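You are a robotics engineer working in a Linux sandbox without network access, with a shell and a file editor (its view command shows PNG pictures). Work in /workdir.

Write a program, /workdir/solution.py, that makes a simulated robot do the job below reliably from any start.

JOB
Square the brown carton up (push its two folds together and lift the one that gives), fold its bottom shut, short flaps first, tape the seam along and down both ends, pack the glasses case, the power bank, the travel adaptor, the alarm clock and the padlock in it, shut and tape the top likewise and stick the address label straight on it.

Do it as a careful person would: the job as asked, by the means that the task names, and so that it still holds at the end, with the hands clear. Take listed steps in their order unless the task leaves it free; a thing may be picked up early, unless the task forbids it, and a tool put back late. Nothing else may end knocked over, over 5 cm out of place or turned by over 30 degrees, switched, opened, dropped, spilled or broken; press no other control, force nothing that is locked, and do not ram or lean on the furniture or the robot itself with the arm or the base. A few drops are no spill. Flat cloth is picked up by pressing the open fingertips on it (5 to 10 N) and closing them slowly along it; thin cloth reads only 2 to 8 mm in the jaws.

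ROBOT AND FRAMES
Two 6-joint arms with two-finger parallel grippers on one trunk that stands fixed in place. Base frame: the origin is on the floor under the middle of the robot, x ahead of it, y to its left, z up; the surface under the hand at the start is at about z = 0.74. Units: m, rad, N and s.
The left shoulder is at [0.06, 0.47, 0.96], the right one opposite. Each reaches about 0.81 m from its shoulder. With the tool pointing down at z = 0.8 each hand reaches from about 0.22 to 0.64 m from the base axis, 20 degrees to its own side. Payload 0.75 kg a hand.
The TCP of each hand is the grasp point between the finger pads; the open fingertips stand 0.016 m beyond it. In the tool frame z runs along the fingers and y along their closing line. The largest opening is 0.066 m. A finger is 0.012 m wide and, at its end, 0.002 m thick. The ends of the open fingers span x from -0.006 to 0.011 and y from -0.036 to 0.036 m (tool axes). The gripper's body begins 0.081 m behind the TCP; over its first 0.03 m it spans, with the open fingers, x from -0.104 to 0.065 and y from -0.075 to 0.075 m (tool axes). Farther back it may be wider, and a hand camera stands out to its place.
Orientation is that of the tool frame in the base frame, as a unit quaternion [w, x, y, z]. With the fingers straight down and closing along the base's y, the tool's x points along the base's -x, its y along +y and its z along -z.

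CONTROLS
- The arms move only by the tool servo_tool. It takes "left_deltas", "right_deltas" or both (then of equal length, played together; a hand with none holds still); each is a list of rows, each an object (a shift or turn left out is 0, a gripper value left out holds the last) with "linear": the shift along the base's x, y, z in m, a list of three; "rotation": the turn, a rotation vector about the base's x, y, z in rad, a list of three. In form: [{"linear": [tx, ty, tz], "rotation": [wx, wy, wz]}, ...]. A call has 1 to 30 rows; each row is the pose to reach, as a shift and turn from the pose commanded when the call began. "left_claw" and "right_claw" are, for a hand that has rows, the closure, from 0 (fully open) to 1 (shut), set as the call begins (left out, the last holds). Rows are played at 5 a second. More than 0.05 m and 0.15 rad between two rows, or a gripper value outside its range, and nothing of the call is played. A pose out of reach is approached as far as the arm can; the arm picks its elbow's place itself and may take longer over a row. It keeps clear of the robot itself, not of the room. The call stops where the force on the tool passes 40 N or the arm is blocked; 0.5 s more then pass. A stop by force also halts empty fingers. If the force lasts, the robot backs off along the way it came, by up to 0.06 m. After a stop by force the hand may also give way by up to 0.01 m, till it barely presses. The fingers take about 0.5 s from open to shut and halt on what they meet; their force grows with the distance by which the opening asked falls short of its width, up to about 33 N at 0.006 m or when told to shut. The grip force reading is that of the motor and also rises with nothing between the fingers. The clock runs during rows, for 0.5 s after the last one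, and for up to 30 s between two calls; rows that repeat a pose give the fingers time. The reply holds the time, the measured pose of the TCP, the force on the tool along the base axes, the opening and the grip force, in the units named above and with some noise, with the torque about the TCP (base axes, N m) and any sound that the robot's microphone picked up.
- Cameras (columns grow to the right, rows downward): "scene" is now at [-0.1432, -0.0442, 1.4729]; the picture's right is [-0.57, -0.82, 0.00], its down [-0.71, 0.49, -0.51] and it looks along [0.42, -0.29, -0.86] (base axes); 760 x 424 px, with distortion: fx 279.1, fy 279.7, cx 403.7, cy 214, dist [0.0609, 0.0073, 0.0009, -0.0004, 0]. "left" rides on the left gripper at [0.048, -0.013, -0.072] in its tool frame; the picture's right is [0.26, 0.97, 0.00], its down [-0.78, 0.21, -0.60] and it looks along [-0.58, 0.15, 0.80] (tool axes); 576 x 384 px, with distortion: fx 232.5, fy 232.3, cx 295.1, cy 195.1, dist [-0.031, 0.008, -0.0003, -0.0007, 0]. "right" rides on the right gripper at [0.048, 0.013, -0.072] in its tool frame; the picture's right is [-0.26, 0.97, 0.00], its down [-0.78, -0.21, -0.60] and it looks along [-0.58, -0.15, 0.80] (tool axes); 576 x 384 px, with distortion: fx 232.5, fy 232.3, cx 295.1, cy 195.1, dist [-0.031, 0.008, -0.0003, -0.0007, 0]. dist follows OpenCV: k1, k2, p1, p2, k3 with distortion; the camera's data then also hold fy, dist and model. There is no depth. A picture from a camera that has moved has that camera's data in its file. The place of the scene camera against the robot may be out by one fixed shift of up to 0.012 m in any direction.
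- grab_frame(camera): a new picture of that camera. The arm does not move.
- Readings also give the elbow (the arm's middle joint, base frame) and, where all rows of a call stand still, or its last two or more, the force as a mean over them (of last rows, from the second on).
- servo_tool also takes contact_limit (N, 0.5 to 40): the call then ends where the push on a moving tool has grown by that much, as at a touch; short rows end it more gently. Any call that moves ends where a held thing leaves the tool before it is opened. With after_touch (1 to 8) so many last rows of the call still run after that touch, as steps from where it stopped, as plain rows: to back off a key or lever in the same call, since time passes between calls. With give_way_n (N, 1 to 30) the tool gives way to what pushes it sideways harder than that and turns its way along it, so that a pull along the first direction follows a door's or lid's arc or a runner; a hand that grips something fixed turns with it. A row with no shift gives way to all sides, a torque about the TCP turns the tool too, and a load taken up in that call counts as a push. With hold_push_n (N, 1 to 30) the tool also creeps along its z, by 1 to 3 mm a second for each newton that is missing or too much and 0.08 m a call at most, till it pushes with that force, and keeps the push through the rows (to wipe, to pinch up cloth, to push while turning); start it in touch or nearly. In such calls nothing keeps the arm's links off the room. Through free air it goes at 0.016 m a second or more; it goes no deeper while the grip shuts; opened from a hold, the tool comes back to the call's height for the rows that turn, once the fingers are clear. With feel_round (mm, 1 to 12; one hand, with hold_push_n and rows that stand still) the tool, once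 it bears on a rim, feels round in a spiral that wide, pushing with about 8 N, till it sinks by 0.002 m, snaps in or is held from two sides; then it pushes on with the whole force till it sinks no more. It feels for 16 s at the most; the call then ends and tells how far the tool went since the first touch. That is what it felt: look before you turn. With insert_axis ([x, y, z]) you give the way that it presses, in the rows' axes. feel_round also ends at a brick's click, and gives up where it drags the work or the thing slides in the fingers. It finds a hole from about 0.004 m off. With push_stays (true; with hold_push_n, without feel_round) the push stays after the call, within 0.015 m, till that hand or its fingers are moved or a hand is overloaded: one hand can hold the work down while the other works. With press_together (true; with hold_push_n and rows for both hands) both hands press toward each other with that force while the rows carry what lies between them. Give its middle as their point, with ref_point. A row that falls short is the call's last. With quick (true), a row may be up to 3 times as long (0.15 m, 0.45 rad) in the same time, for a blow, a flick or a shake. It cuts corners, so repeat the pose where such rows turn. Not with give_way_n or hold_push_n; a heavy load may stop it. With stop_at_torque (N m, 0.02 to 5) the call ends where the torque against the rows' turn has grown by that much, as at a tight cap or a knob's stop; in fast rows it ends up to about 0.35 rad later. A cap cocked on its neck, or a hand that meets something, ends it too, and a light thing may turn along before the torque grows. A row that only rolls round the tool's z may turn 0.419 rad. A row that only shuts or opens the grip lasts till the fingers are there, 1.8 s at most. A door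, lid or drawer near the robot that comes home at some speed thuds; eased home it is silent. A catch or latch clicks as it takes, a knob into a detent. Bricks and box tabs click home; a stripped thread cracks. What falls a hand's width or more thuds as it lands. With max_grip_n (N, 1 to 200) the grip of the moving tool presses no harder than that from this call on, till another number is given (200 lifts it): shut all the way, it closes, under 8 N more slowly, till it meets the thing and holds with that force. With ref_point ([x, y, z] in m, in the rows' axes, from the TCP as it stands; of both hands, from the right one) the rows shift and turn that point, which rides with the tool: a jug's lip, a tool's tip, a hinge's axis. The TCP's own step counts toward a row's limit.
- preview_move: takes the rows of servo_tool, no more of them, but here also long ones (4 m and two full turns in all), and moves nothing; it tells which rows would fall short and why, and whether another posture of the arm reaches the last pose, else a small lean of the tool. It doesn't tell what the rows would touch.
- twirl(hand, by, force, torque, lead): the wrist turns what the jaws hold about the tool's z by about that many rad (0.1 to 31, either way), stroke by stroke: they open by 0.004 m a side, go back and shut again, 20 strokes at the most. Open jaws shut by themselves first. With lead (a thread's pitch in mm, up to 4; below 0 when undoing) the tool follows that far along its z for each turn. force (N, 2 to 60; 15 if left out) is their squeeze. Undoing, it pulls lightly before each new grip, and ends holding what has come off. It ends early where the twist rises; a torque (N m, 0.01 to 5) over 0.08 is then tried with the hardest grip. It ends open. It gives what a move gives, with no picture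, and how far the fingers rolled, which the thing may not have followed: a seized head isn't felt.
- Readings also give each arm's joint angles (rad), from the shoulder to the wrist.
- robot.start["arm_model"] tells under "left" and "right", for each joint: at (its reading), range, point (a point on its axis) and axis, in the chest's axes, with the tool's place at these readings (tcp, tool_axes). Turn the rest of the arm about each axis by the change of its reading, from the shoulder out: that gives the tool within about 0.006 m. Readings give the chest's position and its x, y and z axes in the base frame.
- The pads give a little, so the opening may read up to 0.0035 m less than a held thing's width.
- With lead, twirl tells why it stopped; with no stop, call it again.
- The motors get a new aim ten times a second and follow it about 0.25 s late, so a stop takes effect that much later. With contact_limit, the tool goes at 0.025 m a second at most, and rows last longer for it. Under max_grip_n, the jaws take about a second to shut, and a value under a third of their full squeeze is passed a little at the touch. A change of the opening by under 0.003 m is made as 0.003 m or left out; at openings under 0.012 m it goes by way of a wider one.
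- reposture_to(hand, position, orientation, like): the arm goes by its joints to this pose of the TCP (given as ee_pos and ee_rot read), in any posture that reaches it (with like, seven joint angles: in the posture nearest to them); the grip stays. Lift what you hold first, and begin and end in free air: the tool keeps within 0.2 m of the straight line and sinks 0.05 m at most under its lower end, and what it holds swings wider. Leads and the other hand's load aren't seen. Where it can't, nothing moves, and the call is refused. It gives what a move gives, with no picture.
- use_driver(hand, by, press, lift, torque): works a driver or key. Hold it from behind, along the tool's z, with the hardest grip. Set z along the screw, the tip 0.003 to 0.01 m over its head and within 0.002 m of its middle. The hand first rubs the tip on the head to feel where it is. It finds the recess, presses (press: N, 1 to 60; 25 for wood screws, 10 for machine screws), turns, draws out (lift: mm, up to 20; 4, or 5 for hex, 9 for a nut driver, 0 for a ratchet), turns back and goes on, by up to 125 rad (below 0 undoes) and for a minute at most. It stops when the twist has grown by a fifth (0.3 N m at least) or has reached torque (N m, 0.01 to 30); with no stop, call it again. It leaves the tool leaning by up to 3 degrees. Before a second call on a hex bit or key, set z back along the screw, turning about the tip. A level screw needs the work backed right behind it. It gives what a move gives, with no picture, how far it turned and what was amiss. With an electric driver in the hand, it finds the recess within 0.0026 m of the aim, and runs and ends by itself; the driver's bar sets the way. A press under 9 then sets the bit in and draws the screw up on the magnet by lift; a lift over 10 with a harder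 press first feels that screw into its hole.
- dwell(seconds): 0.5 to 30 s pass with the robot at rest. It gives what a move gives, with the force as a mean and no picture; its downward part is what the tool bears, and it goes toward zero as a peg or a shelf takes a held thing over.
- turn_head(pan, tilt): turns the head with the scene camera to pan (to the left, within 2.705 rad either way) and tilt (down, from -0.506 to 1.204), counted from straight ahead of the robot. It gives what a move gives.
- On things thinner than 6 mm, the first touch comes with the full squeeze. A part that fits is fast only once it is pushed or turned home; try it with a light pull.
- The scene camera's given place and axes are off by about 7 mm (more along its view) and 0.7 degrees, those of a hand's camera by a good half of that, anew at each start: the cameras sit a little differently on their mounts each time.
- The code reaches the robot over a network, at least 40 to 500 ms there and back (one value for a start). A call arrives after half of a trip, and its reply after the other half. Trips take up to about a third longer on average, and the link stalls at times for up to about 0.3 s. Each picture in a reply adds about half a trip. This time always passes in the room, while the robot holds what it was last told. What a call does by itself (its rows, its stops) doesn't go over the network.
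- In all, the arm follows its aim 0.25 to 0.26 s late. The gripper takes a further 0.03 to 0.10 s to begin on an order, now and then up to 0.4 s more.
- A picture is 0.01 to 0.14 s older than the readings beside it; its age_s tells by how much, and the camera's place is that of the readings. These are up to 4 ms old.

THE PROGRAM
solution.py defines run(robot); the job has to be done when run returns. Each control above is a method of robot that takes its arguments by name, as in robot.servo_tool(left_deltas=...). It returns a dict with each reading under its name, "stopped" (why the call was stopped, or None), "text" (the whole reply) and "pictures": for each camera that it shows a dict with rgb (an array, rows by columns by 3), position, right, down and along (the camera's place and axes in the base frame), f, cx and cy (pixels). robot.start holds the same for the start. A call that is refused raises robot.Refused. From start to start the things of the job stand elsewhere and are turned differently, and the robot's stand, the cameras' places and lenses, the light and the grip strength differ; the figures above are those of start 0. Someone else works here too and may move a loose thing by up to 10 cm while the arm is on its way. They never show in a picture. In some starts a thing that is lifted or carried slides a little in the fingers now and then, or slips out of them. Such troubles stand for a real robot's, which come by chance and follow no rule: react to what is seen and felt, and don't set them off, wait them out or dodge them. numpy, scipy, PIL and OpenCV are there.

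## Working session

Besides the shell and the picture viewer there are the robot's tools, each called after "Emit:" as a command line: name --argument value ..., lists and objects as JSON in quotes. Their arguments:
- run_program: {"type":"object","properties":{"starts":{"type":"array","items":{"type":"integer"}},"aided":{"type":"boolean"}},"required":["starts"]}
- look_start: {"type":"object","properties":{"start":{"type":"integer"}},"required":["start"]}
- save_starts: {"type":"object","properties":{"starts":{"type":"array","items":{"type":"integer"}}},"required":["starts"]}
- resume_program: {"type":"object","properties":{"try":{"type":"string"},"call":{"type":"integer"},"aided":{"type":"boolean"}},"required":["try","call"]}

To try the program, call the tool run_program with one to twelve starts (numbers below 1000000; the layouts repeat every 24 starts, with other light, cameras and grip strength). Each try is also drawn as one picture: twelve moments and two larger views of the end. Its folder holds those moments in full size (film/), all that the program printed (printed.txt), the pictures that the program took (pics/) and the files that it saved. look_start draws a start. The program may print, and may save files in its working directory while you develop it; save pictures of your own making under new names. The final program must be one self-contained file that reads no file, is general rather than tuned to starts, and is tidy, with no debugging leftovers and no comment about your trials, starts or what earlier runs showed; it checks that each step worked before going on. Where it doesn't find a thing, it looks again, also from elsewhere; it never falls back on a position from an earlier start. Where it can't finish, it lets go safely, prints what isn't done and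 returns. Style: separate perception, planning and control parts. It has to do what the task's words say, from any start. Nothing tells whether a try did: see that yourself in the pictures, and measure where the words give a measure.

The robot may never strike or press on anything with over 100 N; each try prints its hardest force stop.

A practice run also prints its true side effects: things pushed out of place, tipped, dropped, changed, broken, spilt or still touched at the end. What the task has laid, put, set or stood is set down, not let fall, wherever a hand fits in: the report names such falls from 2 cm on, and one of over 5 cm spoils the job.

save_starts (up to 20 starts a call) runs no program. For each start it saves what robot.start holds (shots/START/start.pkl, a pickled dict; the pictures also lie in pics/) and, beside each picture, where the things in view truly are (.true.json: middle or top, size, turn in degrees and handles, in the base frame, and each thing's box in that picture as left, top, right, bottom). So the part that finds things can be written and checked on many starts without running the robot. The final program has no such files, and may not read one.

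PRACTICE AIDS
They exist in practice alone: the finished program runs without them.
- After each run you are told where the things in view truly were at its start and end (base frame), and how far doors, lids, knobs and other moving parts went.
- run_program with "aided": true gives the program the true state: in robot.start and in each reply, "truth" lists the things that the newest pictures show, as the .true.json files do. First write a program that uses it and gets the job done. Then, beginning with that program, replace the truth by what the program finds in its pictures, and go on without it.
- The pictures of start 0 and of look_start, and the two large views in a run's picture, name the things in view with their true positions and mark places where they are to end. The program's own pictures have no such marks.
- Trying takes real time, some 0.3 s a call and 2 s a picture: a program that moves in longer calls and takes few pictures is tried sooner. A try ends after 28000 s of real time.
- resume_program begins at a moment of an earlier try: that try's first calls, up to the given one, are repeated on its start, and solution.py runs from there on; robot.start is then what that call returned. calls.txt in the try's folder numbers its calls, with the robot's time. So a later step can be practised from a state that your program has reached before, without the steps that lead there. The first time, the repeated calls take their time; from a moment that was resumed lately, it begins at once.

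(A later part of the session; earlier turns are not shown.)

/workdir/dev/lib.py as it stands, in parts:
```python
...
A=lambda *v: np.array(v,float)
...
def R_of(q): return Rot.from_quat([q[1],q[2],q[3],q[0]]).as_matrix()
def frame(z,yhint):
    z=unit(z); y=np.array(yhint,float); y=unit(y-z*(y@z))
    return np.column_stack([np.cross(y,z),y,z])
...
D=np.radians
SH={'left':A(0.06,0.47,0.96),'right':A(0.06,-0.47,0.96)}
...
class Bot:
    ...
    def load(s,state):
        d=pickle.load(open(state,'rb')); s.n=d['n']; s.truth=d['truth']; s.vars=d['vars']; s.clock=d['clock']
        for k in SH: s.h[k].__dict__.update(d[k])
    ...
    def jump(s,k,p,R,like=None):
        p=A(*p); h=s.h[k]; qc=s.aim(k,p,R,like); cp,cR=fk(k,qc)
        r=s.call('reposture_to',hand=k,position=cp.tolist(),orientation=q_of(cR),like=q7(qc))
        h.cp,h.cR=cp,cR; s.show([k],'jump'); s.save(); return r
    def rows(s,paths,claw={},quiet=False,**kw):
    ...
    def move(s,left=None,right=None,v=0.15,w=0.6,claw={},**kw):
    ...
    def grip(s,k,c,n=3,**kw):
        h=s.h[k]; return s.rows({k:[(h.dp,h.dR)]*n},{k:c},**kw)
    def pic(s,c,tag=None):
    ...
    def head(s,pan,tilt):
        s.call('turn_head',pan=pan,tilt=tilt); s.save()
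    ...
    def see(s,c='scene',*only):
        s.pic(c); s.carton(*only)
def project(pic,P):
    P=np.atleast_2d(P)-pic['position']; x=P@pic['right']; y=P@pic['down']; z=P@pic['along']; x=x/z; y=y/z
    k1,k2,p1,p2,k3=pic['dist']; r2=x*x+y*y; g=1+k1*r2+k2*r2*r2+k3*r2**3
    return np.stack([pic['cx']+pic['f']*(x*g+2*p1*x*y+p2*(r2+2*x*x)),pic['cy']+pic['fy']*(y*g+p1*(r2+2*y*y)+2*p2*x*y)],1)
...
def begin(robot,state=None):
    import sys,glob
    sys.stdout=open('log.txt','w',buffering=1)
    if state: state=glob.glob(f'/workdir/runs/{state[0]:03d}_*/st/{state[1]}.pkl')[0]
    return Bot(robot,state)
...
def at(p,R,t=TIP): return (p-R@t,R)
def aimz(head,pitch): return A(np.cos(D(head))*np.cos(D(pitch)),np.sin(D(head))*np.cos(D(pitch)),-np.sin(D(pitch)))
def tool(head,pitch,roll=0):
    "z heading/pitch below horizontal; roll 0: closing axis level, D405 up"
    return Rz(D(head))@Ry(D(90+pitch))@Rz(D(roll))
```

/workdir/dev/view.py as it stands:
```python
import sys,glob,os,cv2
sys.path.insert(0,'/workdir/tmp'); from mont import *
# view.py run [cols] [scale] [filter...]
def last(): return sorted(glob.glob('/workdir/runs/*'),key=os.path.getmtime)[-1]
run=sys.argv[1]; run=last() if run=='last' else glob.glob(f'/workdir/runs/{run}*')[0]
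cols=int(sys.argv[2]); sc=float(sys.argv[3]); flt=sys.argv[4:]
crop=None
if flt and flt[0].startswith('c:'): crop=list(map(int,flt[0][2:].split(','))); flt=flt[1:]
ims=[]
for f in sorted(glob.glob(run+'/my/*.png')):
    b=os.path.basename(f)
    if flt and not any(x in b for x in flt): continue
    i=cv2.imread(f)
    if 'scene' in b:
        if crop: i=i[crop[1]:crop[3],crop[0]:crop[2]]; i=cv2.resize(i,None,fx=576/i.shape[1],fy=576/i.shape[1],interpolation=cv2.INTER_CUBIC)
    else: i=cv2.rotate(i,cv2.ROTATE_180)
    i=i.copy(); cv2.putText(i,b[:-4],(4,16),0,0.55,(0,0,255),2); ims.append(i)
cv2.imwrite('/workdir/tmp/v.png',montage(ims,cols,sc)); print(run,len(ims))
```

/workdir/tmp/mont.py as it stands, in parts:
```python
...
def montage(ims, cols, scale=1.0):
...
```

View /workdir/tmp/v.png

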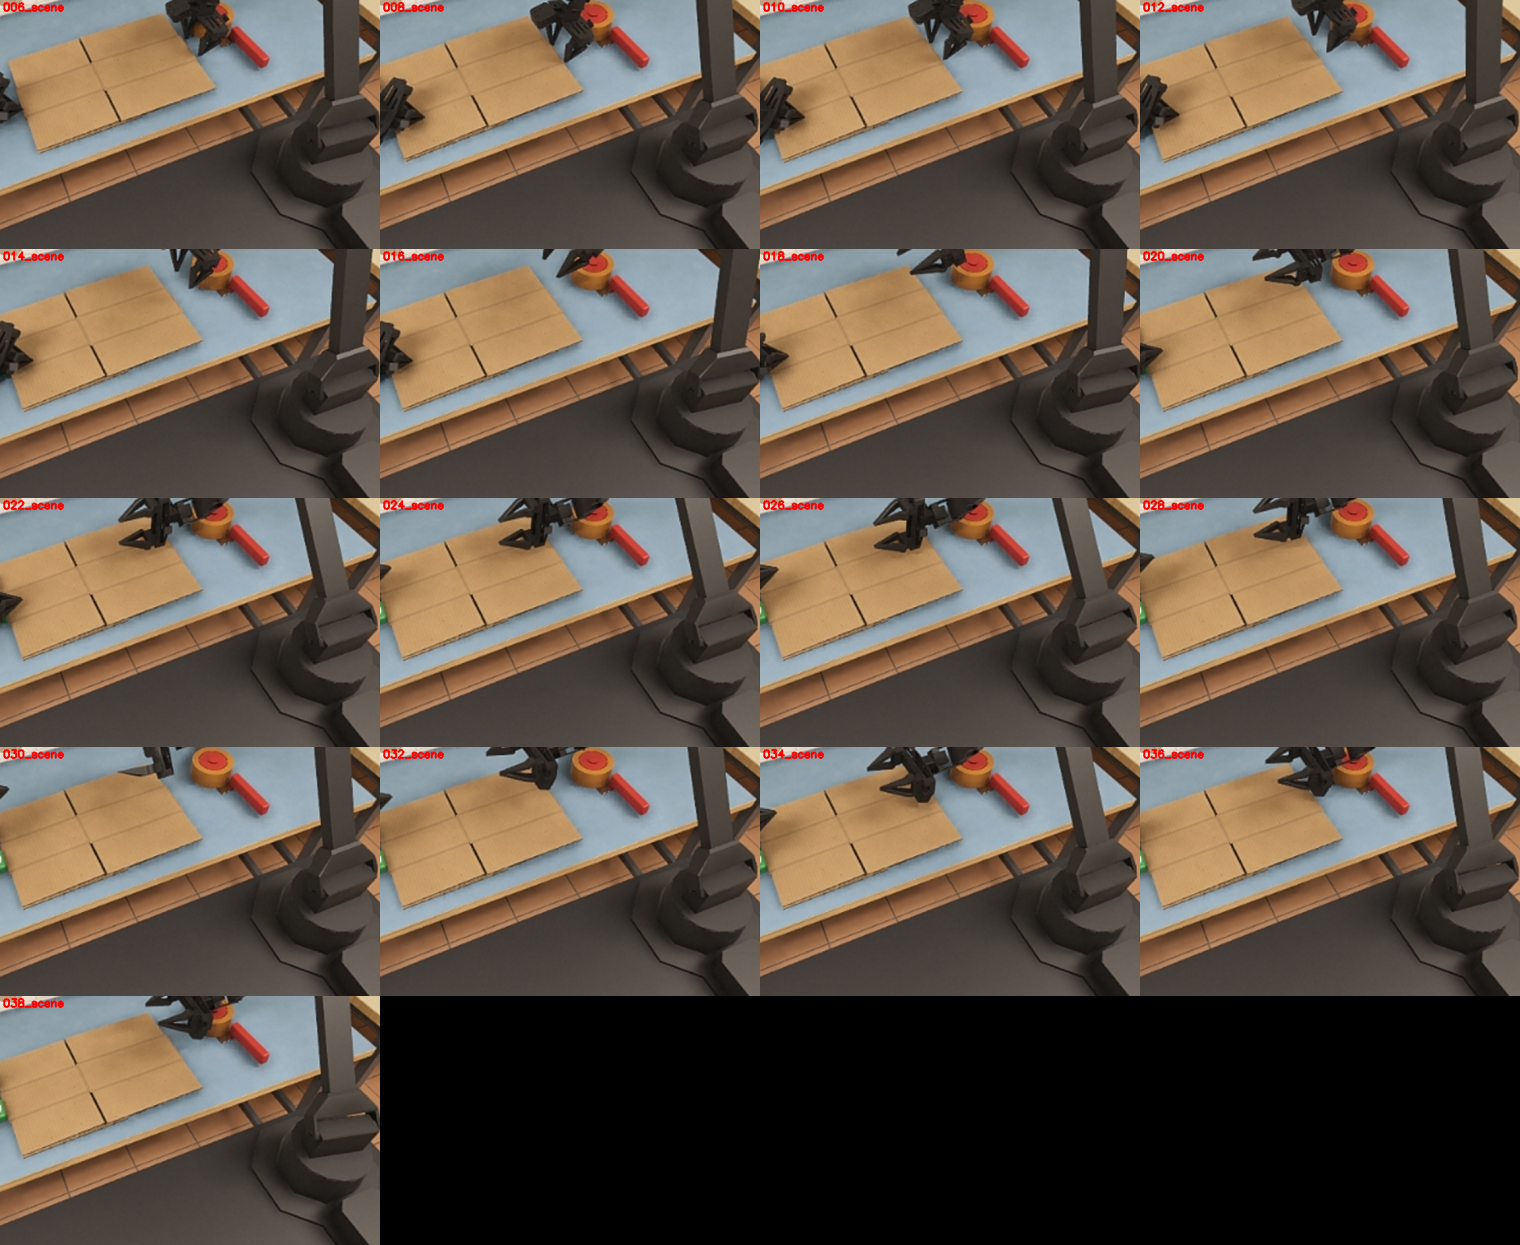

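```bash
cd /workdir && dev/log 200 '^\[(5|7) '; python3 - <<'EOF'
import sys; sys.path.insert(0,'/workdir/dev')
from lib import *
import glob
for n in range(24):
    T={}
    for f in glob.glob(f'/workdir/shots/{n}/pics/*.true.json'):
        for t in json.load(open(f))['things']: T[t['name']]=t
    f=lambda k:(f"{T[k]['centre'][0]:.2f},{T[k]['centre'][1]:+.2f}" if k in T else '    ?     ')
    c=f('brown carton') if 'brown carton' in T else f('brown carton left wall')+'L'
    print(n,c,'|',f('address label'),'|',*[f(k) for k in('glasses case','power bank','travel adaptor','alarm clock','padlock')])
EOF
```

```text
/workdir/runs/016_start14/
[5 t=10.5] l p=[0.473 -0.007 0.764] err=[0.1 -4.3 10.5] rerr=[-0.6 -1.1 -0.4] f=[-6.6 6. 10.6] op=0.0 g=15.4
[5 t=10.5] r p=[0.499 -0.478 0.763] err=[1.6 2.6 4.7] rerr=[-0.2 -0.7 1.] f=[-0.2 1. 7.5] op=0.0657 g=0.1
[7 t=13.6] l p=[0.434 -0.047 0.762] err=[-38.8 -36.4 8.1] rerr=[-1. -0.1 -4.7] f=[-4. 4.8 4.3] op=0.0 g=15.5
[7 t=13.6] r p=[0.494 -0.433 0.761] err=[-2.7 38.8 2.6] rerr=[1.4 0.1 3.1] f=[3.7 -1.7 1.2] op=0.066 g=0.0
0 0.46,-0.35 | 0.55,+0.01 | 0.35,+0.03 0.39,-0.08 0.29,-0.17 0.41,-0.17 0.58,-0.14
1 0.37,-0.37 | 0.54,-0.05 | 0.41,+0.09 0.28,-0.10 0.31,-0.19 0.45,-0.07 0.61,-0.27
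2 0.47,-0.32L | 0.60,+0.05 | 0.47,+0.09 0.36,+0.02 0.36,-0.11 0.49,-0.14 0.64,-0.13
3 0.45,-0.35L | 0.62,-0.12 | 0.44,-0.01 0.38,+0.08 0.42,-0.10 0.51,-0.12 0.60,+0.05
4 0.54,-0.28L | 0.57,+0.02 | 0.39,+0.14 0.34,-0.13 0.59,+0.14 0.60,-0.12 0.47,-0.10
5 0.40,-0.33L | 0.56,-0.02 | 0.39,+0.14 0.43,-0.06 0.26,-0.17 0.34,-0.15 0.57,-0.17
6 0.55,-0.16L | 0.63,+0.05 | 0.42,+0.25 0.37,+0.08 0.32,-0.05 0.47,+0.04 0.55,+0.21
7 0.56,-0.25L | 0.64,+0.10 | 0.43,+0.22 0.39,+0.07 0.41,-0.09 0.52,+0.02 0.63,-0.10
8 0.41,-0.21 | 0.51,+0.20 | 0.40,+0.16 0.50,+0.09 0.34,+0.02 0.46,-0.02 0.55,-0.01
9 0.53,-0.23L | 0.65,+0.11 | 0.42,+0.10 0.43,+0.01 0.36,-0.07 0.46,+0.23 0.54,+0.02
10 0.50,-0.22L | 0.63,+0.07 | 0.42,+0.18 0.39,-0.05 0.52,+0.04 0.49,-0.06 0.43,+0.07
11 0.51,-0.12L | 0.63,+0.21 | 0.59,+0.32 0.50,+0.21 0.45,+0.11 0.45,+0.34 0.58,+0.04
12 0.56,-0.32L | 0.62,-0.07 | 0.40,+0.00 0.51,-0.13 0.41,-0.12 0.63,+0.09 0.41,+0.13
13 0.45,-0.29 | 0.56,+0.01 | 0.42,+0.05 0.45,+0.20 0.29,-0.06 0.40,-0.09 0.60,-0.11
14 0.50,-0.14 | 0.63,+0.17 | 0.44,+0.21 0.43,+0.13 0.56,+0.03 0.49,+0.04 0.41,+0.31
15 0.45,-0.29 | 0.58,+0.02 | 0.39,+0.06 0.44,-0.02 0.40,+0.16 0.44,-0.11 0.61,-0.15
16 0.51,-0.24 | 0.65,+0.09 | 0.43,+0.17 0.38,+0.02 0.36,-0.08 0.49,-0.03 0.55,+0.07
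17 0.50,-0.22L | 0.63,+0.07 | 0.39,+0.16 0.43,+0.03 0.52,+0.08 0.51,-0.06 0.54,+0.19
18 0.53,-0.27 | 0.53,+0.06 | 0.39,+0.21 0.37,+0.02 0.40,-0.06 0.51,-0.08 0.60,-0.08
19 0.50,-0.28 | 0.56,+0.03 | 0.42,+0.18 0.33,-0.01 0.35,-0.11 0.46,-0.09 0.62,-0.10
20 0.52,-0.22L | 0.66,+0.11 | 0.44,+0.10 0.42,+0.21 0.36,-0.06 0.51,-0.05 0.60,-0.05
21 0.45,-0.29 | 0.58,+0.02 | 0.33,-0.09 0.32,-0.00 0.46,-0.01 0.46,-0.13 0.58,-0.12
22 0.41,-0.28 | 0.59,+0.00 | 0.38,+0.08 0.41,-0.03 0.31,-0.07 0.58,-0.13 0.50,+0.08
23 0.54,-0.28L | 0.62,-0.05 | 0.41,+0.13 0.37,+0.01 0.52,-0.12 0.40,-0.12 0.31,-0.08
```

```bash
cd /workdir && cat > solution.py <<'EOF'
import sys; sys.path.insert(0,'/workdir/dev')
from lib import *
def run(robot):
    b=begin(robot); b.head(-0.3,0.85); HL,HR=b.h['left'],b.h['right']
    for p,R,q in ((A(0.487,0.043,0.759),frame(aimz(-45,72),[0.7,0.7,0]),A(0.50,0.34,0.76)),(A(0.559,0.03,0.765),frame(aimz(-45,58),[0.03,1,0]),A(0.59,0.33,0.766))):
        b.jump('left',p+Z*0.07,R); b.move(left=(p,R),v=0.06); b.grip('left',1,4)
        b.move(left=[(p+Z*0.09,R),(q+Z*0.09,R),(q,R)],v=0.12); b.grip('left',0,3); b.move(left=(q+Z*0.09,R))
    c=A(0.497,-0.145,0.7435); U=A(0,1,0); W=A(1,0,0)
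    def wall(sg,a,s,out=0,w=0): a=D(a); return c+U*sg*0.1215+s*(-np.cos(a)*U+np.sin(a)*Z)+sg*(0.0035+out)*(np.sin(a)*U+np.cos(a)*Z)+w*W
    RL=tool(-68,53,-90); RR=tool(90,78); eR=A(-0.006,0,0.016)
    b.grip('left',1)
    pr=c-U*0.318; RV=tool(90,90)
    b.jump('right',*at(pr+A(0,-0.008,0.08),RV,eR)); b.move(right=at(pr-U*0.008+Z*0.002,RV,eR),v=0.06)
    c=c+U*0.03; pl=c+U*0.1245-W*0.02+A(0,0,-0.0015); pr=c-U*0.318
    b.move(right=at(pr-U*0.003,RR,eR),v=0.04); b.see()
    b.jump('left',*at(pl+A(0,0.01,0.08),RL)); 
    b.move(left=at(pl+U*0.008,RL),v=0.06); b.see()
    HL.F=A(0,-18,-1); HR.F=A(0,18,0); b.rows({'left':[at(pl,RL)]*9,'right':[at(pr,RR,eR)]*9}); b.see()
    def R_(a):
        f=np.clip((a-25)/60,0,1); p=(1-f)*(c-U*0.1215+0.1965*(-np.cos(D(a))*U+np.sin(D(a))*Z)-0.0065*Z)+f*wall(-1,a,0.175)
        return at(p,tool(90,78*(1-f)),eR*A(1-f,1,1))
    def L_(a):
        f=np.clip((a-45)/45,0,1); return at((1-f)*pl+f*wall(1,a,0.05,0,-0.02),tool(-68,53-28*f,-90))
    a0=2
    for a,F in ((8,18),(14,12),(25,6),(45,3),(70,2),(90,1)):
        HL.F=A(0,-F,-1); HR.F=A(0,F,0); aa=np.linspace(a0,a,4)[1:]; a0=a
        b.move(left=[L_(x) for x in aa],right=[R_(x) for x in aa],v=0.05); b.see()
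        if b.truth['brown carton left wall']['now']<4: return
    b.move(right=at(wall(-1,90,0.13),tool(90,0,90)),v=0.05); b.see()
    b.move(left=at(wall(1,90,0.13),tool(-68,12,-90)),v=0.05); b.see()
    HL.F=A(0,-8,0); HR.F=A(0,8,0); b.rows({k:[(b.h[k].dp,b.h[k].dR)]*4 for k in SH}); b.see()
    m=c+Z*0.13
    def both(a,z): 
        p=A(m[0],m[1],z); return at(p+U*0.125,tool(-68,12,-90)),at(p-U*0.125,tool(90,0,90+a))
    for a,z in ((0,0.91),(45,0.955),(90,0.93),(90,0.886)):
        l,r=both(a,z); b.move(left=l,right=r,v=0.06); b.see()
    HL.F=HR.F=A(0,0,0)
    b.move(left=(HL.dp+U*0.03,None),right=(HR.dp-U*0.03,None),v=0.03); b.see()
    b.move(left=(HL.dp+U*0.05,None),right=(HR.dp-U*0.05,None),v=0.06); b.see()
EOF
sed -i 's/^Bot.call=call;/Bot.see=lambda s,*a:(call(s,"x"),s.truth.__setitem__("brown carton left wall",{"now":50}))\nBot.call=call;/' dev/dry; dev/dry
```

```text
dry ok
```

Emit:
run_program --starts '[14]' --aided true

```text
start 14: the program ran to its end; ended at 48 s after 25 calls; force stops 0; side effects: none; picture: runs/017_start14/film.png
truly, at the start (base frame, m): brown carton middle [0.497, -0.145, 0.742], turned -90.0 degrees; glasses case middle [0.437, 0.213, 0.757], turned -2.0 degrees; brown carton inside top [0.455, -0.145, 0.841], turned -90.0 degrees; power bank middle [0.427, 0.128, 0.751], turned 3.0 degrees; travel adaptor middle [0.559, 0.03, 0.759], turned -88.0 degrees; alarm clock middle [0.487, 0.043, 0.752], turned -95.0 degrees; padlock middle [0.41, 0.307, 0.749], turned -45.0 degrees; address label middle [0.63, 0.168, 0.815], turned -90.0 degrees; brown carton left bottom flap middle [0.403, -0.117, 0.749], turned to 0.0 degrees (shut 90.0, open 0.0); brown carton front bottom flap middle [0.399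, -0.145, 0.742], turned to 0.0 degrees (shut 90.0, open 0.0); label feeder middle [0.648, 0.168, 0.777], turned -90.0 degrees; brown carton left wall middle [0.497, -0.117, 0.749], turned to 2.0 degrees (shut 90.0, open 0.0); brown carton back bottom flap middle [0.399, -0.34, 0.752], turned to 0.0 degrees (shut 90.0, open 0.0); brown carton right bottom flap middle [0.403, -0.368, 0.745], turned to -0.0 degrees (shut 90.0, open 0.0)
truly, at the end (base frame, m): brown carton middle [0.495, -0.073, 0.742], turned -90.0 degrees; glasses case middle [0.437, 0.213, 0.757], turned -2.0 degrees; brown carton inside top [0.453, -0.072, 0.841], turned -90.0 degrees; power bank middle [0.427, 0.131, 0.751], turned 6.0 degrees; travel adaptor middle [0.569, 0.074, 0.759], turned -94.0 degrees; alarm clock middle [0.475, 0.081, 0.752], turned -90.0 degrees; padlock middle [0.41, 0.307, 0.749], turned -45.0 degrees; address label middle [0.63, 0.168, 0.815], turned -90.0 degrees; brown carton left bottom flap middle [0.402, -0.044, 0.749], turned to 0.0 degrees (shut 90.0, open 0.0); brown carton left wall middle [0.496, -0.045, 0.749], turned to 2.0 degrees (shut 90.0, open 0.0); brown carton front bottom flap middle [0.398, -0.072, 0.742], turned to -0.0 degrees (shut 90.0, open 0.0); brown carton right wall middle [0.494, -0.295, 0.745], turned to 2.0 degrees (shut 90.0, open 0.0); brown carton back wall middle [0.494, -0.268, 0.752], turned to 178.0 degrees (shut 90.0, open 0.0); brown carton right bottom flap middle [0.4, -0.294, 0.745], turned to -0.0 degrees (shut 90.0, open 0.0); brown carton right top flap middle [0.587, -0.296, 0.745], turned to -0.0 degrees (shut 90.0, open 0.0); brown carton left top flap middle [0.589, -0.046, 0.749], turned to 0.0 degrees (shut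 90.0, open 0.0)
truly, parts that move: brown carton left bottom flap turns from 90 (shut) to 0 (open) degrees: 0 at the start, 0 to 0 on the way, 0 at the end; brown carton front bottom flap turns from 90 (shut) to 0 (open) degrees: 0 at the start, 0 to 0 on the way, -0 at the end; brown carton left wall turns from 90 (shut) to 0 (open) degrees: 2 at the start, 2 to 2 on the way, 2 at the end; brown carton back bottom flap turns from 90 (shut) to 0 (open) degrees: 0 at the start, 0 to 0 on the way, 0 at the end; brown carton right bottom flap turns from 90 (shut) to 0 (open) degrees: -0 at the start, -0 to -0 on the way, -0 at the end; brown carton left top flap turns from 90 (shut) to 0 (open) degrees: 0 at the start, 0 to 0 on the way, 0 at the end; brown carton front top flap turns from 90 (shut) to 0 (open) degrees: 0 at the start, 0 to 0 on the way, 0 at the end; brown carton back wall turns from 90 (shut) to 0 (open) degrees: 178 at the start, 178 to 178 on the way, 178 at the end
```

```bash
cd /workdir && dev/log 100 ' T |STOP|>>'; python3 dev/view.py last 6 0.45 c:330,110,620,330
```

```text
/workdir/runs/017_start14/
 T back=178 frontT=0 left=2 | carton [0.496, -0.124, 0.743] yaw -89.0 tilt 1
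 T back=178 left=2 | carton [0.501, -0.129, 0.743] yaw -90.0 tilt 1
 T back=178 left=2 | carton [0.495, -0.073, 0.742] yaw -90.0 tilt 0
 T back=178 left=2 | carton [0.495, -0.073, 0.742] yaw -90.0 tilt 0
/workdir/runs/017_start14 4
```

View /workdir/tmp/v.png

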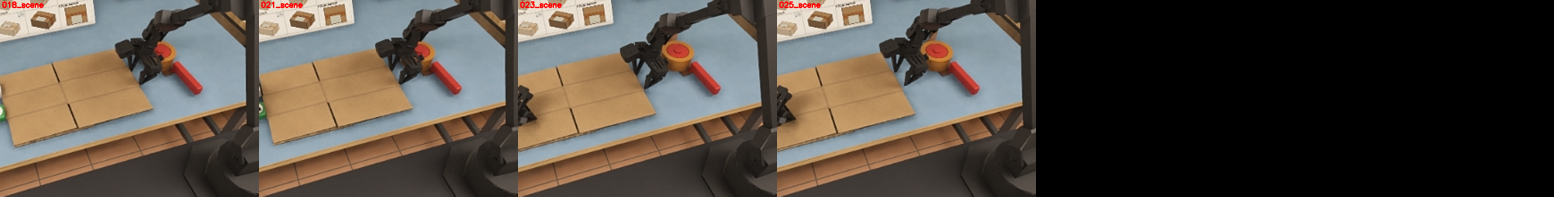

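```bash
cd /workdir && dev/log 100 '^\[' | head -24
```

```text
/workdir/runs/017_start14/
[2 t=3.1] jump l p=[0.487 0.043 0.832] err=[-0.5 0.2 2.7] rerr=[-0.1 -0. 0.2] f=[-11.1 10.1 2.8] op=0.066 g=0.2
[3 t=5.1] l p=[0.493 0.037 0.782] err=[6.4 -5.6 23.1] rerr=[-1.4 -1.7 -0.3] f=[-9.3 9.7 19.7] op=0.066 g=0.1
[4 t=7.1] l p=[0.499 0.038 0.782] err=[11.8 -4.9 23.1] rerr=[-2.1 -2.2 0.2] f=[4.6 -2.1 17.7] op=0.0 g=16.8
[5 t=11.9] l p=[0.5 0.341 0.763] err=[0.4 1.3 2.8] rerr=[-0.1 -0. 0.1] f=[2.8 -0.8 4.] op=0.0 g=16.7
[6 t=13.8] l p=[0.5 0.342 0.761] err=[0.4 2.4 1.] rerr=[0.1 -0. 0.2] f=[1.3 1.2 2.8] op=0.066 g=0.1
[7 t=15.2] l p=[0.499 0.342 0.849] err=[-0.7 1.8 -0.9] rerr=[0.2 0. 0.4] f=[-0.3 -0.3 -7.1] op=0.066 g=0.1
[8 t=17.2] jump l p=[0.557 0.028 0.838] err=[-1.5 -2.4 2.6] rerr=[-0.1 -0.3 -0.4] f=[-14.7 13. 0.8] op=0.066 g=0.1
[9 t=19.2] l p=[0.571 0.018 0.807] err=[11.6 -12.3 41.7] rerr=[-2.5 -4. -1.1] f=[-1.6 0.3 21.1] op=0.0648 g=0.2
[10 t=21.2] l p=[0.577 0.029 0.795] err=[17.8 -1.3 29.8] rerr=[-2.4 -2.9 0.8] f=[-3. 5.1 14.5] op=0.0 g=14.7
[11 t=26.2] l p=[0.593 0.33 0.771] err=[2.8 -0.4 4.7] rerr=[-0.2 -0.8 0.2] f=[2.1 1.2 3.4] op=0.0 g=15.1
[12 t=28.1] l p=[0.593 0.329 0.77] err=[2.7 -0.6 4.2] rerr=[0. -0.7 0.] f=[-5.6 0.1 5.4] op=0.0651 g=0.1
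[13 t=29.5] l p=[0.589 0.33 0.854] err=[-0.7 -0.5 -1.7] rerr=[0.2 -0.2 -0.1] f=[0.4 -0.9 -7.4] op=0.0657 g=0.0
[14 t=31.3] l p=[0.589 0.332 0.855] err=[-0.8 1.9 -1.] rerr=[0.3 0.2 0.3] f=[0.8 1.7 -6.4] op=0.0 g=16.8
[15 t=34.3] jump r p=[0.498 -0.477 0.841] err=[0.6 -0.4 1.5] rerr=[-0.1 -0.2 -0.1] f=[0.5 -0.9 3.7] op=0.066 g=0.1
[16 t=36.5] r p=[0.496 -0.478 0.763] err=[-0.5 -1.2 1.8] rerr=[-0.3 -0.2 -0.1] f=[0. 0. 4.] op=0.066 g=0.0
[17 t=38.3] r p=[0.496 -0.448 0.759] err=[-0.7 -2.5 1.] rerr=[-0.4 0. 0.2] f=[-6.1 -0.6 3.] op=0.066 g=0.0
[19 t=40.6] jump l p=[0.471 0.026 0.836] err=[-2.3 -2.4 1.6] rerr=[-0.2 -0.3 -0.5] f=[-8.7 8.2 4.] op=0.0 g=17.0
[20 t=42.8] l p=[0.481 0.021 0.777] err=[7.7 -5.5 22.1] rerr=[-1.9 -1.4 0.3] f=[-9.6 9.3 19.4] op=0.0 g=16.7
[22 t=45.9] l p=[0.439 -0.022 0.767] err=[-34.3 -40.4 12.6] rerr=[-1.5 -0.7 -4.3] f=[-2.5 2.7 3.] op=0.0 g=16.9
[22 t=45.9] r p=[0.492 -0.399 0.759] err=[-5.4 43.1 1.4] rerr=[1.3 0.6 3.5] f=[4. -0.1 2.9] op=0.066 g=0.0
[24 t=47.8] l p=[0.439 -0.022 0.767] err=[-34.5 -40.2 12.1] rerr=[-1.5 -0.7 -4.3] f=[-0.2 -0.2 1.9] op=0.0 g=16.7
[24 t=47.8] r p=[0.49 -0.398 0.777] err=[-7.4 42.4 -1.3] rerr=[1.4 1.1 3.7] f=[2.4 -0.3 -7.] op=0.066 g=0.0
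```

```bash
cd /workdir && python3 - <<'EOF'
s=open('solution.py').read()
s=s.replace("frame(aimz(-45,72),[0.7,0.7,0])","tool(-95,70)").replace("frame(aimz(-45,58),[0.03,1,0]),A(0.59,0.33,0.766)","tool(2,55),A(0.59,0.33,0.766)")
s=s.replace("b.grip('left',1,4)\n","b.grip('left',1,4)\n        if HL.open<0.03 and b.clock: return\n")
open('solution.py','w').write(s)
EOF
dev/dry
```

```text
dry ok
```

Emit:
run_program --starts '[14]' --aided true

```text
start 14: the program ran to its end; ended at 8 s after 4 calls; force stops 0; side effects: lost clock is still touched; picture: runs/018_start14/film.png
truly, at the start (base frame, m): brown carton middle [0.497, -0.145, 0.742], turned -90.0 degrees; glasses case middle [0.437, 0.213, 0.757], turned -2.0 degrees; brown carton inside top [0.455, -0.145, 0.841], turned -90.0 degrees; power bank middle [0.427, 0.128, 0.751], turned 3.0 degrees; travel adaptor middle [0.559, 0.03, 0.759], turned -88.0 degrees; alarm clock middle [0.487, 0.043, 0.752], turned -95.0 degrees; padlock middle [0.41, 0.307, 0.749], turned -45.0 degrees; address label middle [0.63, 0.168, 0.815], turned -90.0 degrees; brown carton left bottom flap middle [0.403, -0.117, 0.749], turned to 0.0 degrees (shut 90.0, open 0.0); brown carton front bottom flap middle [0.399, -0.145, 0.742], turned to 0.0 degrees (shut 90.0, open 0.0); label feeder middle [0.648, 0.168, 0.777], turned -90.0 degrees; brown carton left wall middle [0.497, -0.117, 0.749], turned to 2.0 degrees (shut 90.0, open 0.0); brown carton back bottom flap middle [0.399, -0.34, 0.752], turned to 0.0 degrees (shut 90.0, open 0.0); brown carton right bottom flap middle [0.403, -0.368, 0.745], turned to -0.0 degrees (shut 90.0, open 0.0)
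truly, at the end (base frame, m): brown carton middle [0.497, -0.145, 0.742], turned -90.0 degrees; glasses case middle [0.437, 0.213, 0.757], turned -2.0 degrees; brown carton inside top [0.455, -0.145, 0.841], turned -90.0 degrees; power bank middle [0.427, 0.128, 0.751], turned 3.0 degrees; travel adaptor middle [0.559, 0.03, 0.759], turned -88.0 degrees; alarm clock middle [0.471, 0.047, 0.752], turned -96.0 degrees; padlock middle [0.41, 0.307, 0.749], turned -45.0 degrees; address label middle [0.63, 0.168, 0.815], turned -90.0 degrees; brown carton left wall middle [0.497, -0.117, 0.749], turned to 2.0 degrees (shut 90.0, open 0.0); brown carton left bottom flap middle [0.403, -0.117, 0.749], turned to 0.0 degrees (shut 90.0, open 0.0); brown carton left top flap middle [0.591, -0.117, 0.749], turned to 0.0 degrees (shut 90.0, open 0.0); brown carton front bottom flap middle [0.399, -0.145, 0.742], turned to 0.0 degrees (shut 90.0, open 0.0); brown carton front top flap middle [0.595, -0.145, 0.742], turned to 0.0 degrees (shut 90.0, open 0.0); label feeder middle [0.648, 0.168, 0.777], turned -90.0 degrees; brown carton back wall middle [0.497, -0.34, 0.752], turned to 178.0 degrees (shut 90.0, open 0.0); brown carton back bottom flap middle [0.399, -0.34, 0.752], turned to 0.0 degrees (shut 90.0, open 0.0)
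truly, parts that move: brown carton left bottom flap turns from 90 (shut) to 0 (open) degrees: 0 at the start, 0 to 0 on the way, 0 at the end; brown carton front bottom flap turns from 90 (shut) to 0 (open) degrees: 0 at the start, 0 to 0 on the way, 0 at the end; brown carton left wall turns from 90 (shut) to 0 (open) degrees: 2 at the start, 2 to 2 on the way, 2 at the end; brown carton back bottom flap turns from 90 (shut) to 0 (open) degrees: 0 at the start, 0 to 0 on the way, 0 at the end; brown carton right bottom flap turns from 90 (shut) to 0 (open) degrees: -0 at the start, -0 to -0 on the way, -0 at the end; brown carton left top flap turns from 90 (shut) to 0 (open) degrees: 0 at the start, 0 to 0 on the way, 0 at the end; brown carton front top flap turns from 90 (shut) to 0 (open) degrees: 0 at the start, 0 to 0 on the way, 0 at the end; brown carton back wall turns from 90 (shut) to 0 (open) degrees: 178 at the start, 178 to 178 on the way, 178 at the end
```

```bash
cd /workdir && dev/log 100 ' T |STOP|>>'; python3 dev/view.py last 6 0.45 c:330,110,620,330
```

```text
/workdir/runs/018_start14/Traceback (most recent call last):
  File "/workdir/dev/view.py", line 18, in <module>
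    cv2.imwrite('/workdir/tmp/v.png',montage(ims,cols,sc)); print(run,len(ims))
                                     ~~~~~~~^^^^^^^^^^^^^
  File "/workdir/tmp/mont.py", line 4, in montage
    h=max(i.shape[0] for i in ims); w=max(i.shape[1] for i in ims)
ValueError: max() iterable argument is empty
```

View /workdir/tmp/v.png

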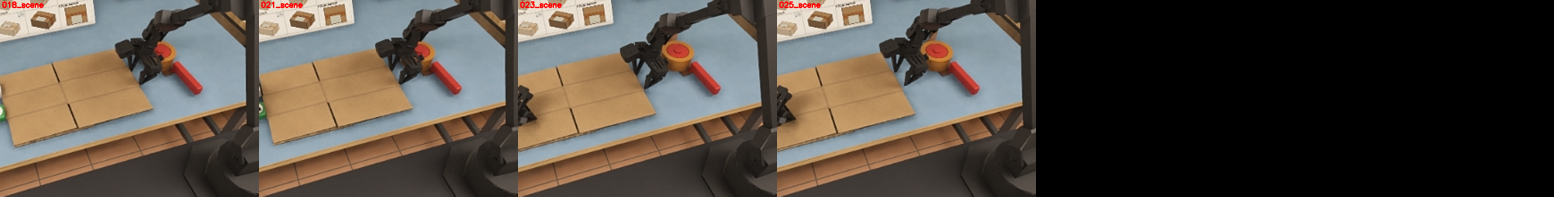

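```bash
cd /workdir && dev/log; cat dev/calib0.py dev/calib1.py; python3 -c "
import pickle;s=pickle.load(open('shots/14/start.pkl','rb'));print(s.keys());print(s['arm_model']['left'])"
```

```text
/workdir/runs/018_start14/
[2 t=3.7] jump l p=[0.487 0.042 0.832] err=[0.3 -1.1 2.9] rerr=[-0.2 -0.2 -0.1] f=[-9. 6.1 3.1] op=0.066 g=0.2
[3 t=5.8] l p=[0.492 0.037 0.782] err=[5.4 -5.5 23.] rerr=[-1.8 -0.5 0.8] f=[-9.1 9. 20.5] op=0.066 g=0.1
[4 t=7.8] l p=[0.489 0.03 0.782] err=[2.2 -12.5 23.1] rerr=[-2.3 -1.2 -0.2] f=[-2.8 1.9 17.] op=0.0 g=16.8
import sys,glob; sys.path[:0]=['/workdir/dev','/workdir/tmp']
from lib import *; from mont import *
from scipy.optimize import least_squares
from scipy.spatial import ConvexHull
def bpoints(p,C):
    im=cv2.GaussianBlur(p['rgb'].astype(np.float32),(0,0),0.8); r,g,b=im[...,0],im[...,1],im[...,2]; s=r+g+b+1
    w=(r-b)/s
    card=(w>0.10)&(s>200)&(w<0.36); blue=(w<0.0)&(s>230)&(w>-0.2)
    n,lab,st,cen=cv2.connectedComponentsWithStats(card.astype(np.uint8))
    ys,xs=np.nonzero(card); P=onz(p,np.c_[xs,ys],0.75); ins=(np.abs(P[:,0]-C[0])<0.1)&(np.abs(P[:,1]-C[1]+0.0975)<0.18)
    cnt=np.bincount(lab[ys,xs][ins],minlength=n); keep=(cnt>0.3*st[:,4])&(cnt>100); keep[0]=False; card=keep[lab]
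    v=cv2.GaussianBlur(r-b,(0,0),0.6); gx=cv2.Sobel(v,5,1,0);gy=cv2.Sobel(v,5,0,1)
    edge=card&~cv2.erode(card.astype(np.uint8),np.ones((3,3))).astype(bool)
    ys,xs=np.nonzero(edge); ys=ys[::2];xs=xs[::2]; N=-np.c_[gx[ys,xs],gy[ys,xs]]; N/=np.linalg.norm(N,axis=1,keepdims=True)+1e-9
    t=np.arange(-5,7.01,0.25); U=(xs[:,None]+N[:,:1]*t).astype(np.float32); V=(ys[:,None]+N[:,1:]*t).astype(np.float32)
    prof=cv2.remap(v,U,V,cv2.INTER_LINEAR); ok=cv2.remap(blue.astype(np.uint8),U[:,-1:],V[:,-1:],cv2.INTER_NEAREST)[:,0]>0
    ok&=cv2.remap(card.astype(np.uint8),U[:,:1],V[:,:1],cv2.INTER_NEAREST)[:,0]>0
    mid=(prof[:,0]+prof[:,-1])/2; k=(prof>mid[:,None]).sum(1)-0.5; tt=t[0]+k*0.25
    E=(np.c_[xs,ys]+N*tt[:,None])[ok]
    dark=cv2.morphologyEx(s,cv2.MORPH_BLACKHAT,np.ones((13,13)))
    near=cv2.morphologyEx(card.astype(np.uint8),cv2.MORPH_CLOSE,np.ones((13,13))); near=cv2.erode(near,np.ones((9,9)))>0
    ys,xs=np.nonzero(near&(dark>0.35*cv2.dilate(s,np.ones((13,13))))); 
    return E,np.c_[xs,ys][::2].astype(float)
def norm_pts(p,uv):
    if len(uv)==0: return np.zeros((0,3))
    return rays(p,uv)@np.array([p['right'],p['down'],p['along']]).T
def model(C,g):
    # g: half depth, left end, right end
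    d,l,r=g[:3]
    pts=[(sx*d,y,z) for sx in(-1,1) for y,z in [(l,0.7405),(l,0.747),(-0.07,0.7535),(r,0.7535),(r,0.747),(-0.125,0.7405)]]
    return np.array(pts)+A(C[0],C[1],0)
def resid(Rc,pc,En,Sn,C,g,f):
    M=(model(C,g)-pc)@Rc
    M=M/np.maximum(M[:,2:],0.01); H=ConvexHull(M[:,:2]).equations
    r1=(En@H.T).max(1)*f
    d=Sn@Rc.T; P=pc+d*((0.7535-pc[2])/d[:,2])[:,None]
    r2=(P[:,1]-C[1]-g[3])/np.linalg.norm(P-pc,axis=1)*f*0.3
    return np.r_[r1,r2]
G0=A(0.146,0.125,-0.32,-0.07)
def load(run,C):
    out=[]
    for f in sorted(glob.glob(run+'/my/*.pkl')):
        d=pickle.load(open(f,'rb')); p=d['pic']; k=f.split('_')[-1][:-4]
        E,S=bpoints(p,C); Rc=np.array([p['right'],p['down'],p['along']]).T
        o=dict(k=k,p=p,E=E,S=S,En=norm_pts(p,E),Sn=norm_pts(p,S),Rc=Rc,pc=p['position'],h=d['hands'].get(k),f=f)
        x=np.zeros(6)
        for sc in (20,6,2,0.7):
            fun=lambda x: np.r_[resid(rv(x[:3])@Rc,o['pc']+x[3:],o['En'],o['Sn'],C,G0,p['f']),x[:3]/0.1*sc,x[3:]/0.02*sc]
            sol=least_squares(fun,x,loss='cauchy',f_scale=sc,x_scale=[1,1,1,.3,.3,.3]); x=sol.x
        r=fun(x)[:len(E)]; o['x']=x; o['in']=np.mean(np.abs(r)<1.5); o['cov']=np.sqrt(np.diag(np.linalg.inv(sol.jac.T@sol.jac)))
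        out.append(o)
    return out
if __name__=='__main__':
    C=A(0.497,-0.145); 
    for run in ['runs/006_start14','runs/006_start38']:
        O=load(run,C); pickle.dump(O,open('tmp/'+run.split('/')[1]+'.pkl','wb'))
        if run.endswith('14'):
          for o in O[::2]: print(o['k'],len(o['E']),round(o['in'],2),np.degrees(o['x'][:3]).round(1),(o['x'][3:]*1000).round(0),np.degrees(o['cov'][:3]).round(2))
from calib0 import *
C=A(0.497,-0.145)
def axes(h,q):
    p,R,e,w,Rs=fk(h,q,True); s=SG[h]
    ax=[A(0,0,1),Rs[0][:,1],Rs[1][:,1],Rs[2][:,2],Rs[3][:,1],R[:,2]]; pt=[SH[h],SH[h],e,w,w,w]
    return p,R,e,w,[a*x for a,x in zip(ax,s)],pt
def gtorque(h,q):
    p,R,e,w,ax,pt=axes(h,q)
    ms=[(0.8,SH[h]+(e-SH[h])*0.7,2),(0.32,e+(w-e)*0.35,3),(0.41,e+(w-e)*0.83,4),(0.115,w+R[:,2]*0.047,5),(0.55,w+R@A(-0.012,0,0.1),6)]
    return np.array([sum(np.cross(c-pt[j],A(0,0,-9.81*m))@ax[j] for m,c,n in ms if j<n) for j in range(6)])
def campose(o,dq,m):
    k=o['k']; q=o['h']['q']; p0,R0=fk(k,q); p1,R1=fk(k,q+dq)
    Rc=R1@rv(m[:3])@R0.T@o['Rc']; pc=p1+R1@(R0.T@(o['pc']-p0)+m[3:]); return Rc,pc
if __name__=='__main__':
  for run in ['006_start14','006_start38']:
    O=pickle.load(open(f'tmp/{run}.pkl','rb'))
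    for k in ['right','left']:
        S=[o for o in O if o['k']==k and o['in']>0.75]
        for o in S: o['g']=gtorque(k,o['h']['q']); o['En']=o['En'][::3]; o['Sn']=o['Sn'][::4]
        print(run,k,len(S),'g range',np.array([o['g'] for o in S]).min(0).round(2),np.array([o['g'] for o in S]).max(0).round(2))
        for mode in ['off','off+comp','off+comp+back']:
            def fun(x,sc):
                r=[]
                for o in S:
                    dq=x[:6].copy()
                    if 'comp' in mode: dq+=x[12:18]*o['g']
                    if 'back' in mode: dq+=x[18:24]*np.tanh(o['g']/0.03)
                    Rc,pc=campose(o,dq,x[6:12]); r.append(resid(Rc,pc,o['En'],o['Sn'],C,G0+x[24:28],o['p']['f']))
                return np.r_[np.concatenate(r),sc*3*x/np.r_[[0.05]*6,[0.007]*3,[0.003]*3,[0.05]*6,[0.02]*6,[0.005]*4]]
            x=np.zeros(28)
            for sc in (8,2,1): x=least_squares(fun,x,args=(sc,),loss='cauchy',f_scale=sc,max_nfev=12).x
            r=fun(x,1)[:-28]
            print(' ',mode,'med',np.median(np.abs(r)).round(2),'p90',np.percentile(np.abs(r),90).round(2),'off',np.degrees(x[:6]).round(2),'cam',np.degrees(x[6:9]).round(2),(x[9:12]*1000).round(1),'geo',G0+x[24:28])
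            if 'comp' in mode: print('       comp deg/Nm',np.degrees(x[12:18]).round(2),'back',np.degrees(x[18:24]).round(2))
dict_keys(['stopped', 'text', 'clock', 'left_ee_pos', 'left_ee_rot', 'left_wrist_force', 'left_ft_torque', 'left_opening', 'left_gripper_force', 'left_joint angles', 'left_elbow', 'right_ee_pos', 'right_ee_rot', 'right_wrist_force', 'right_ft_torque', 'right_opening', 'right_gripper_force', 'right_joint angles', 'right_elbow', 'chest position', 'chest axes', 'head pan, tilt', 'pictures', 'arm_model'])
{'at': [0.73391, 0.22515, 0.0, 1.43676, -0.00087, 1.49557, 0.73025], 'range': [[-3.05433, 3.05433], [-1.81514, 1.22173], [0.0, 0.0], [0.03491, 3.10669], [-3.05433, 3.05433], [-1.8326, 2.19911], [-3.05433, 3.05433]], 'point': [[0.06, 0.47, -0.048], [0.06, 0.47, 0.0], [0.06, 0.47, 0.0], [0.1528, 0.3863, 0.2791], [0.3008, 0.2529, 0.2609], [0.3747, 0.1862, 0.2518], [0.3735, 0.1874, 0.1471]], 'axis': [[0.0, 0.0, -1.0], [0.6697, 0.7426, 0.0], [0.0, 0.0, 0.0], [0.6697, 0.7426, 0.0], [-0.7395, 0.6669, 0.091], [0.6698, 0.7426, 0.0008], [0.0112, -0.0112, 0.9999]], 'slides': [False, False, False, False, False, False, False], 'tcp': [0.3725, 0.1884, 0.0521], 'tool_axes': [[-0.9999, 0.0028, 0.0105], [0.0029, 0.9999, 0.0112], [-0.0104, 0.0112, -0.9999]]}
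```

```bash
cd /workdir && cat > tmp/f1.py <<'EOF'
import sys; sys.path[:0]=['/workdir/dev','/workdir/tmp']
from lib import *; from mont import *
ims=[]
for n,k in ((14,'left'),(14,'right'),(3,'left'),(7,'right')):
    st=pickle.load(open(f'/workdir/shots/{n}/start.pkl','rb')); pic=st['pictures'][k]
    p=A(*st[k+'_ee_pos']); R=R_of(st[k+'_ee_rot'])
    im=cv2.resize(pic['rgb'][:,:,::-1],None,fx=2,fy=2,interpolation=cv2.INTER_CUBIC); im=(255*(im/255.)**0.6).astype(np.uint8)
    for s in(1,-1):
        P=np.array([(-0.028,s*0.033,-0.046),(-0.006,s*0.033,0.016),(0.006,s*0.033,0.016),(0.006,s*0.035,0.016),(0.026,s*0.055,-0.04)])
        uv=(project(pic,p+P@R.T)+0.5)*2-0.5
        cv2.polylines(im,[np.round(uv*16).astype(np.int32)],False,(0,255,0),1,cv2.LINE_AA,4)
    ims.append(cv2.rotate(im,cv2.ROTATE_180)[0:560,100:1000])
cv2.imwrite('/workdir/tmp/v.png',montage(ims,2,0.85))
EOF
python3 tmp/f1.py
```

```text
(no output)
```

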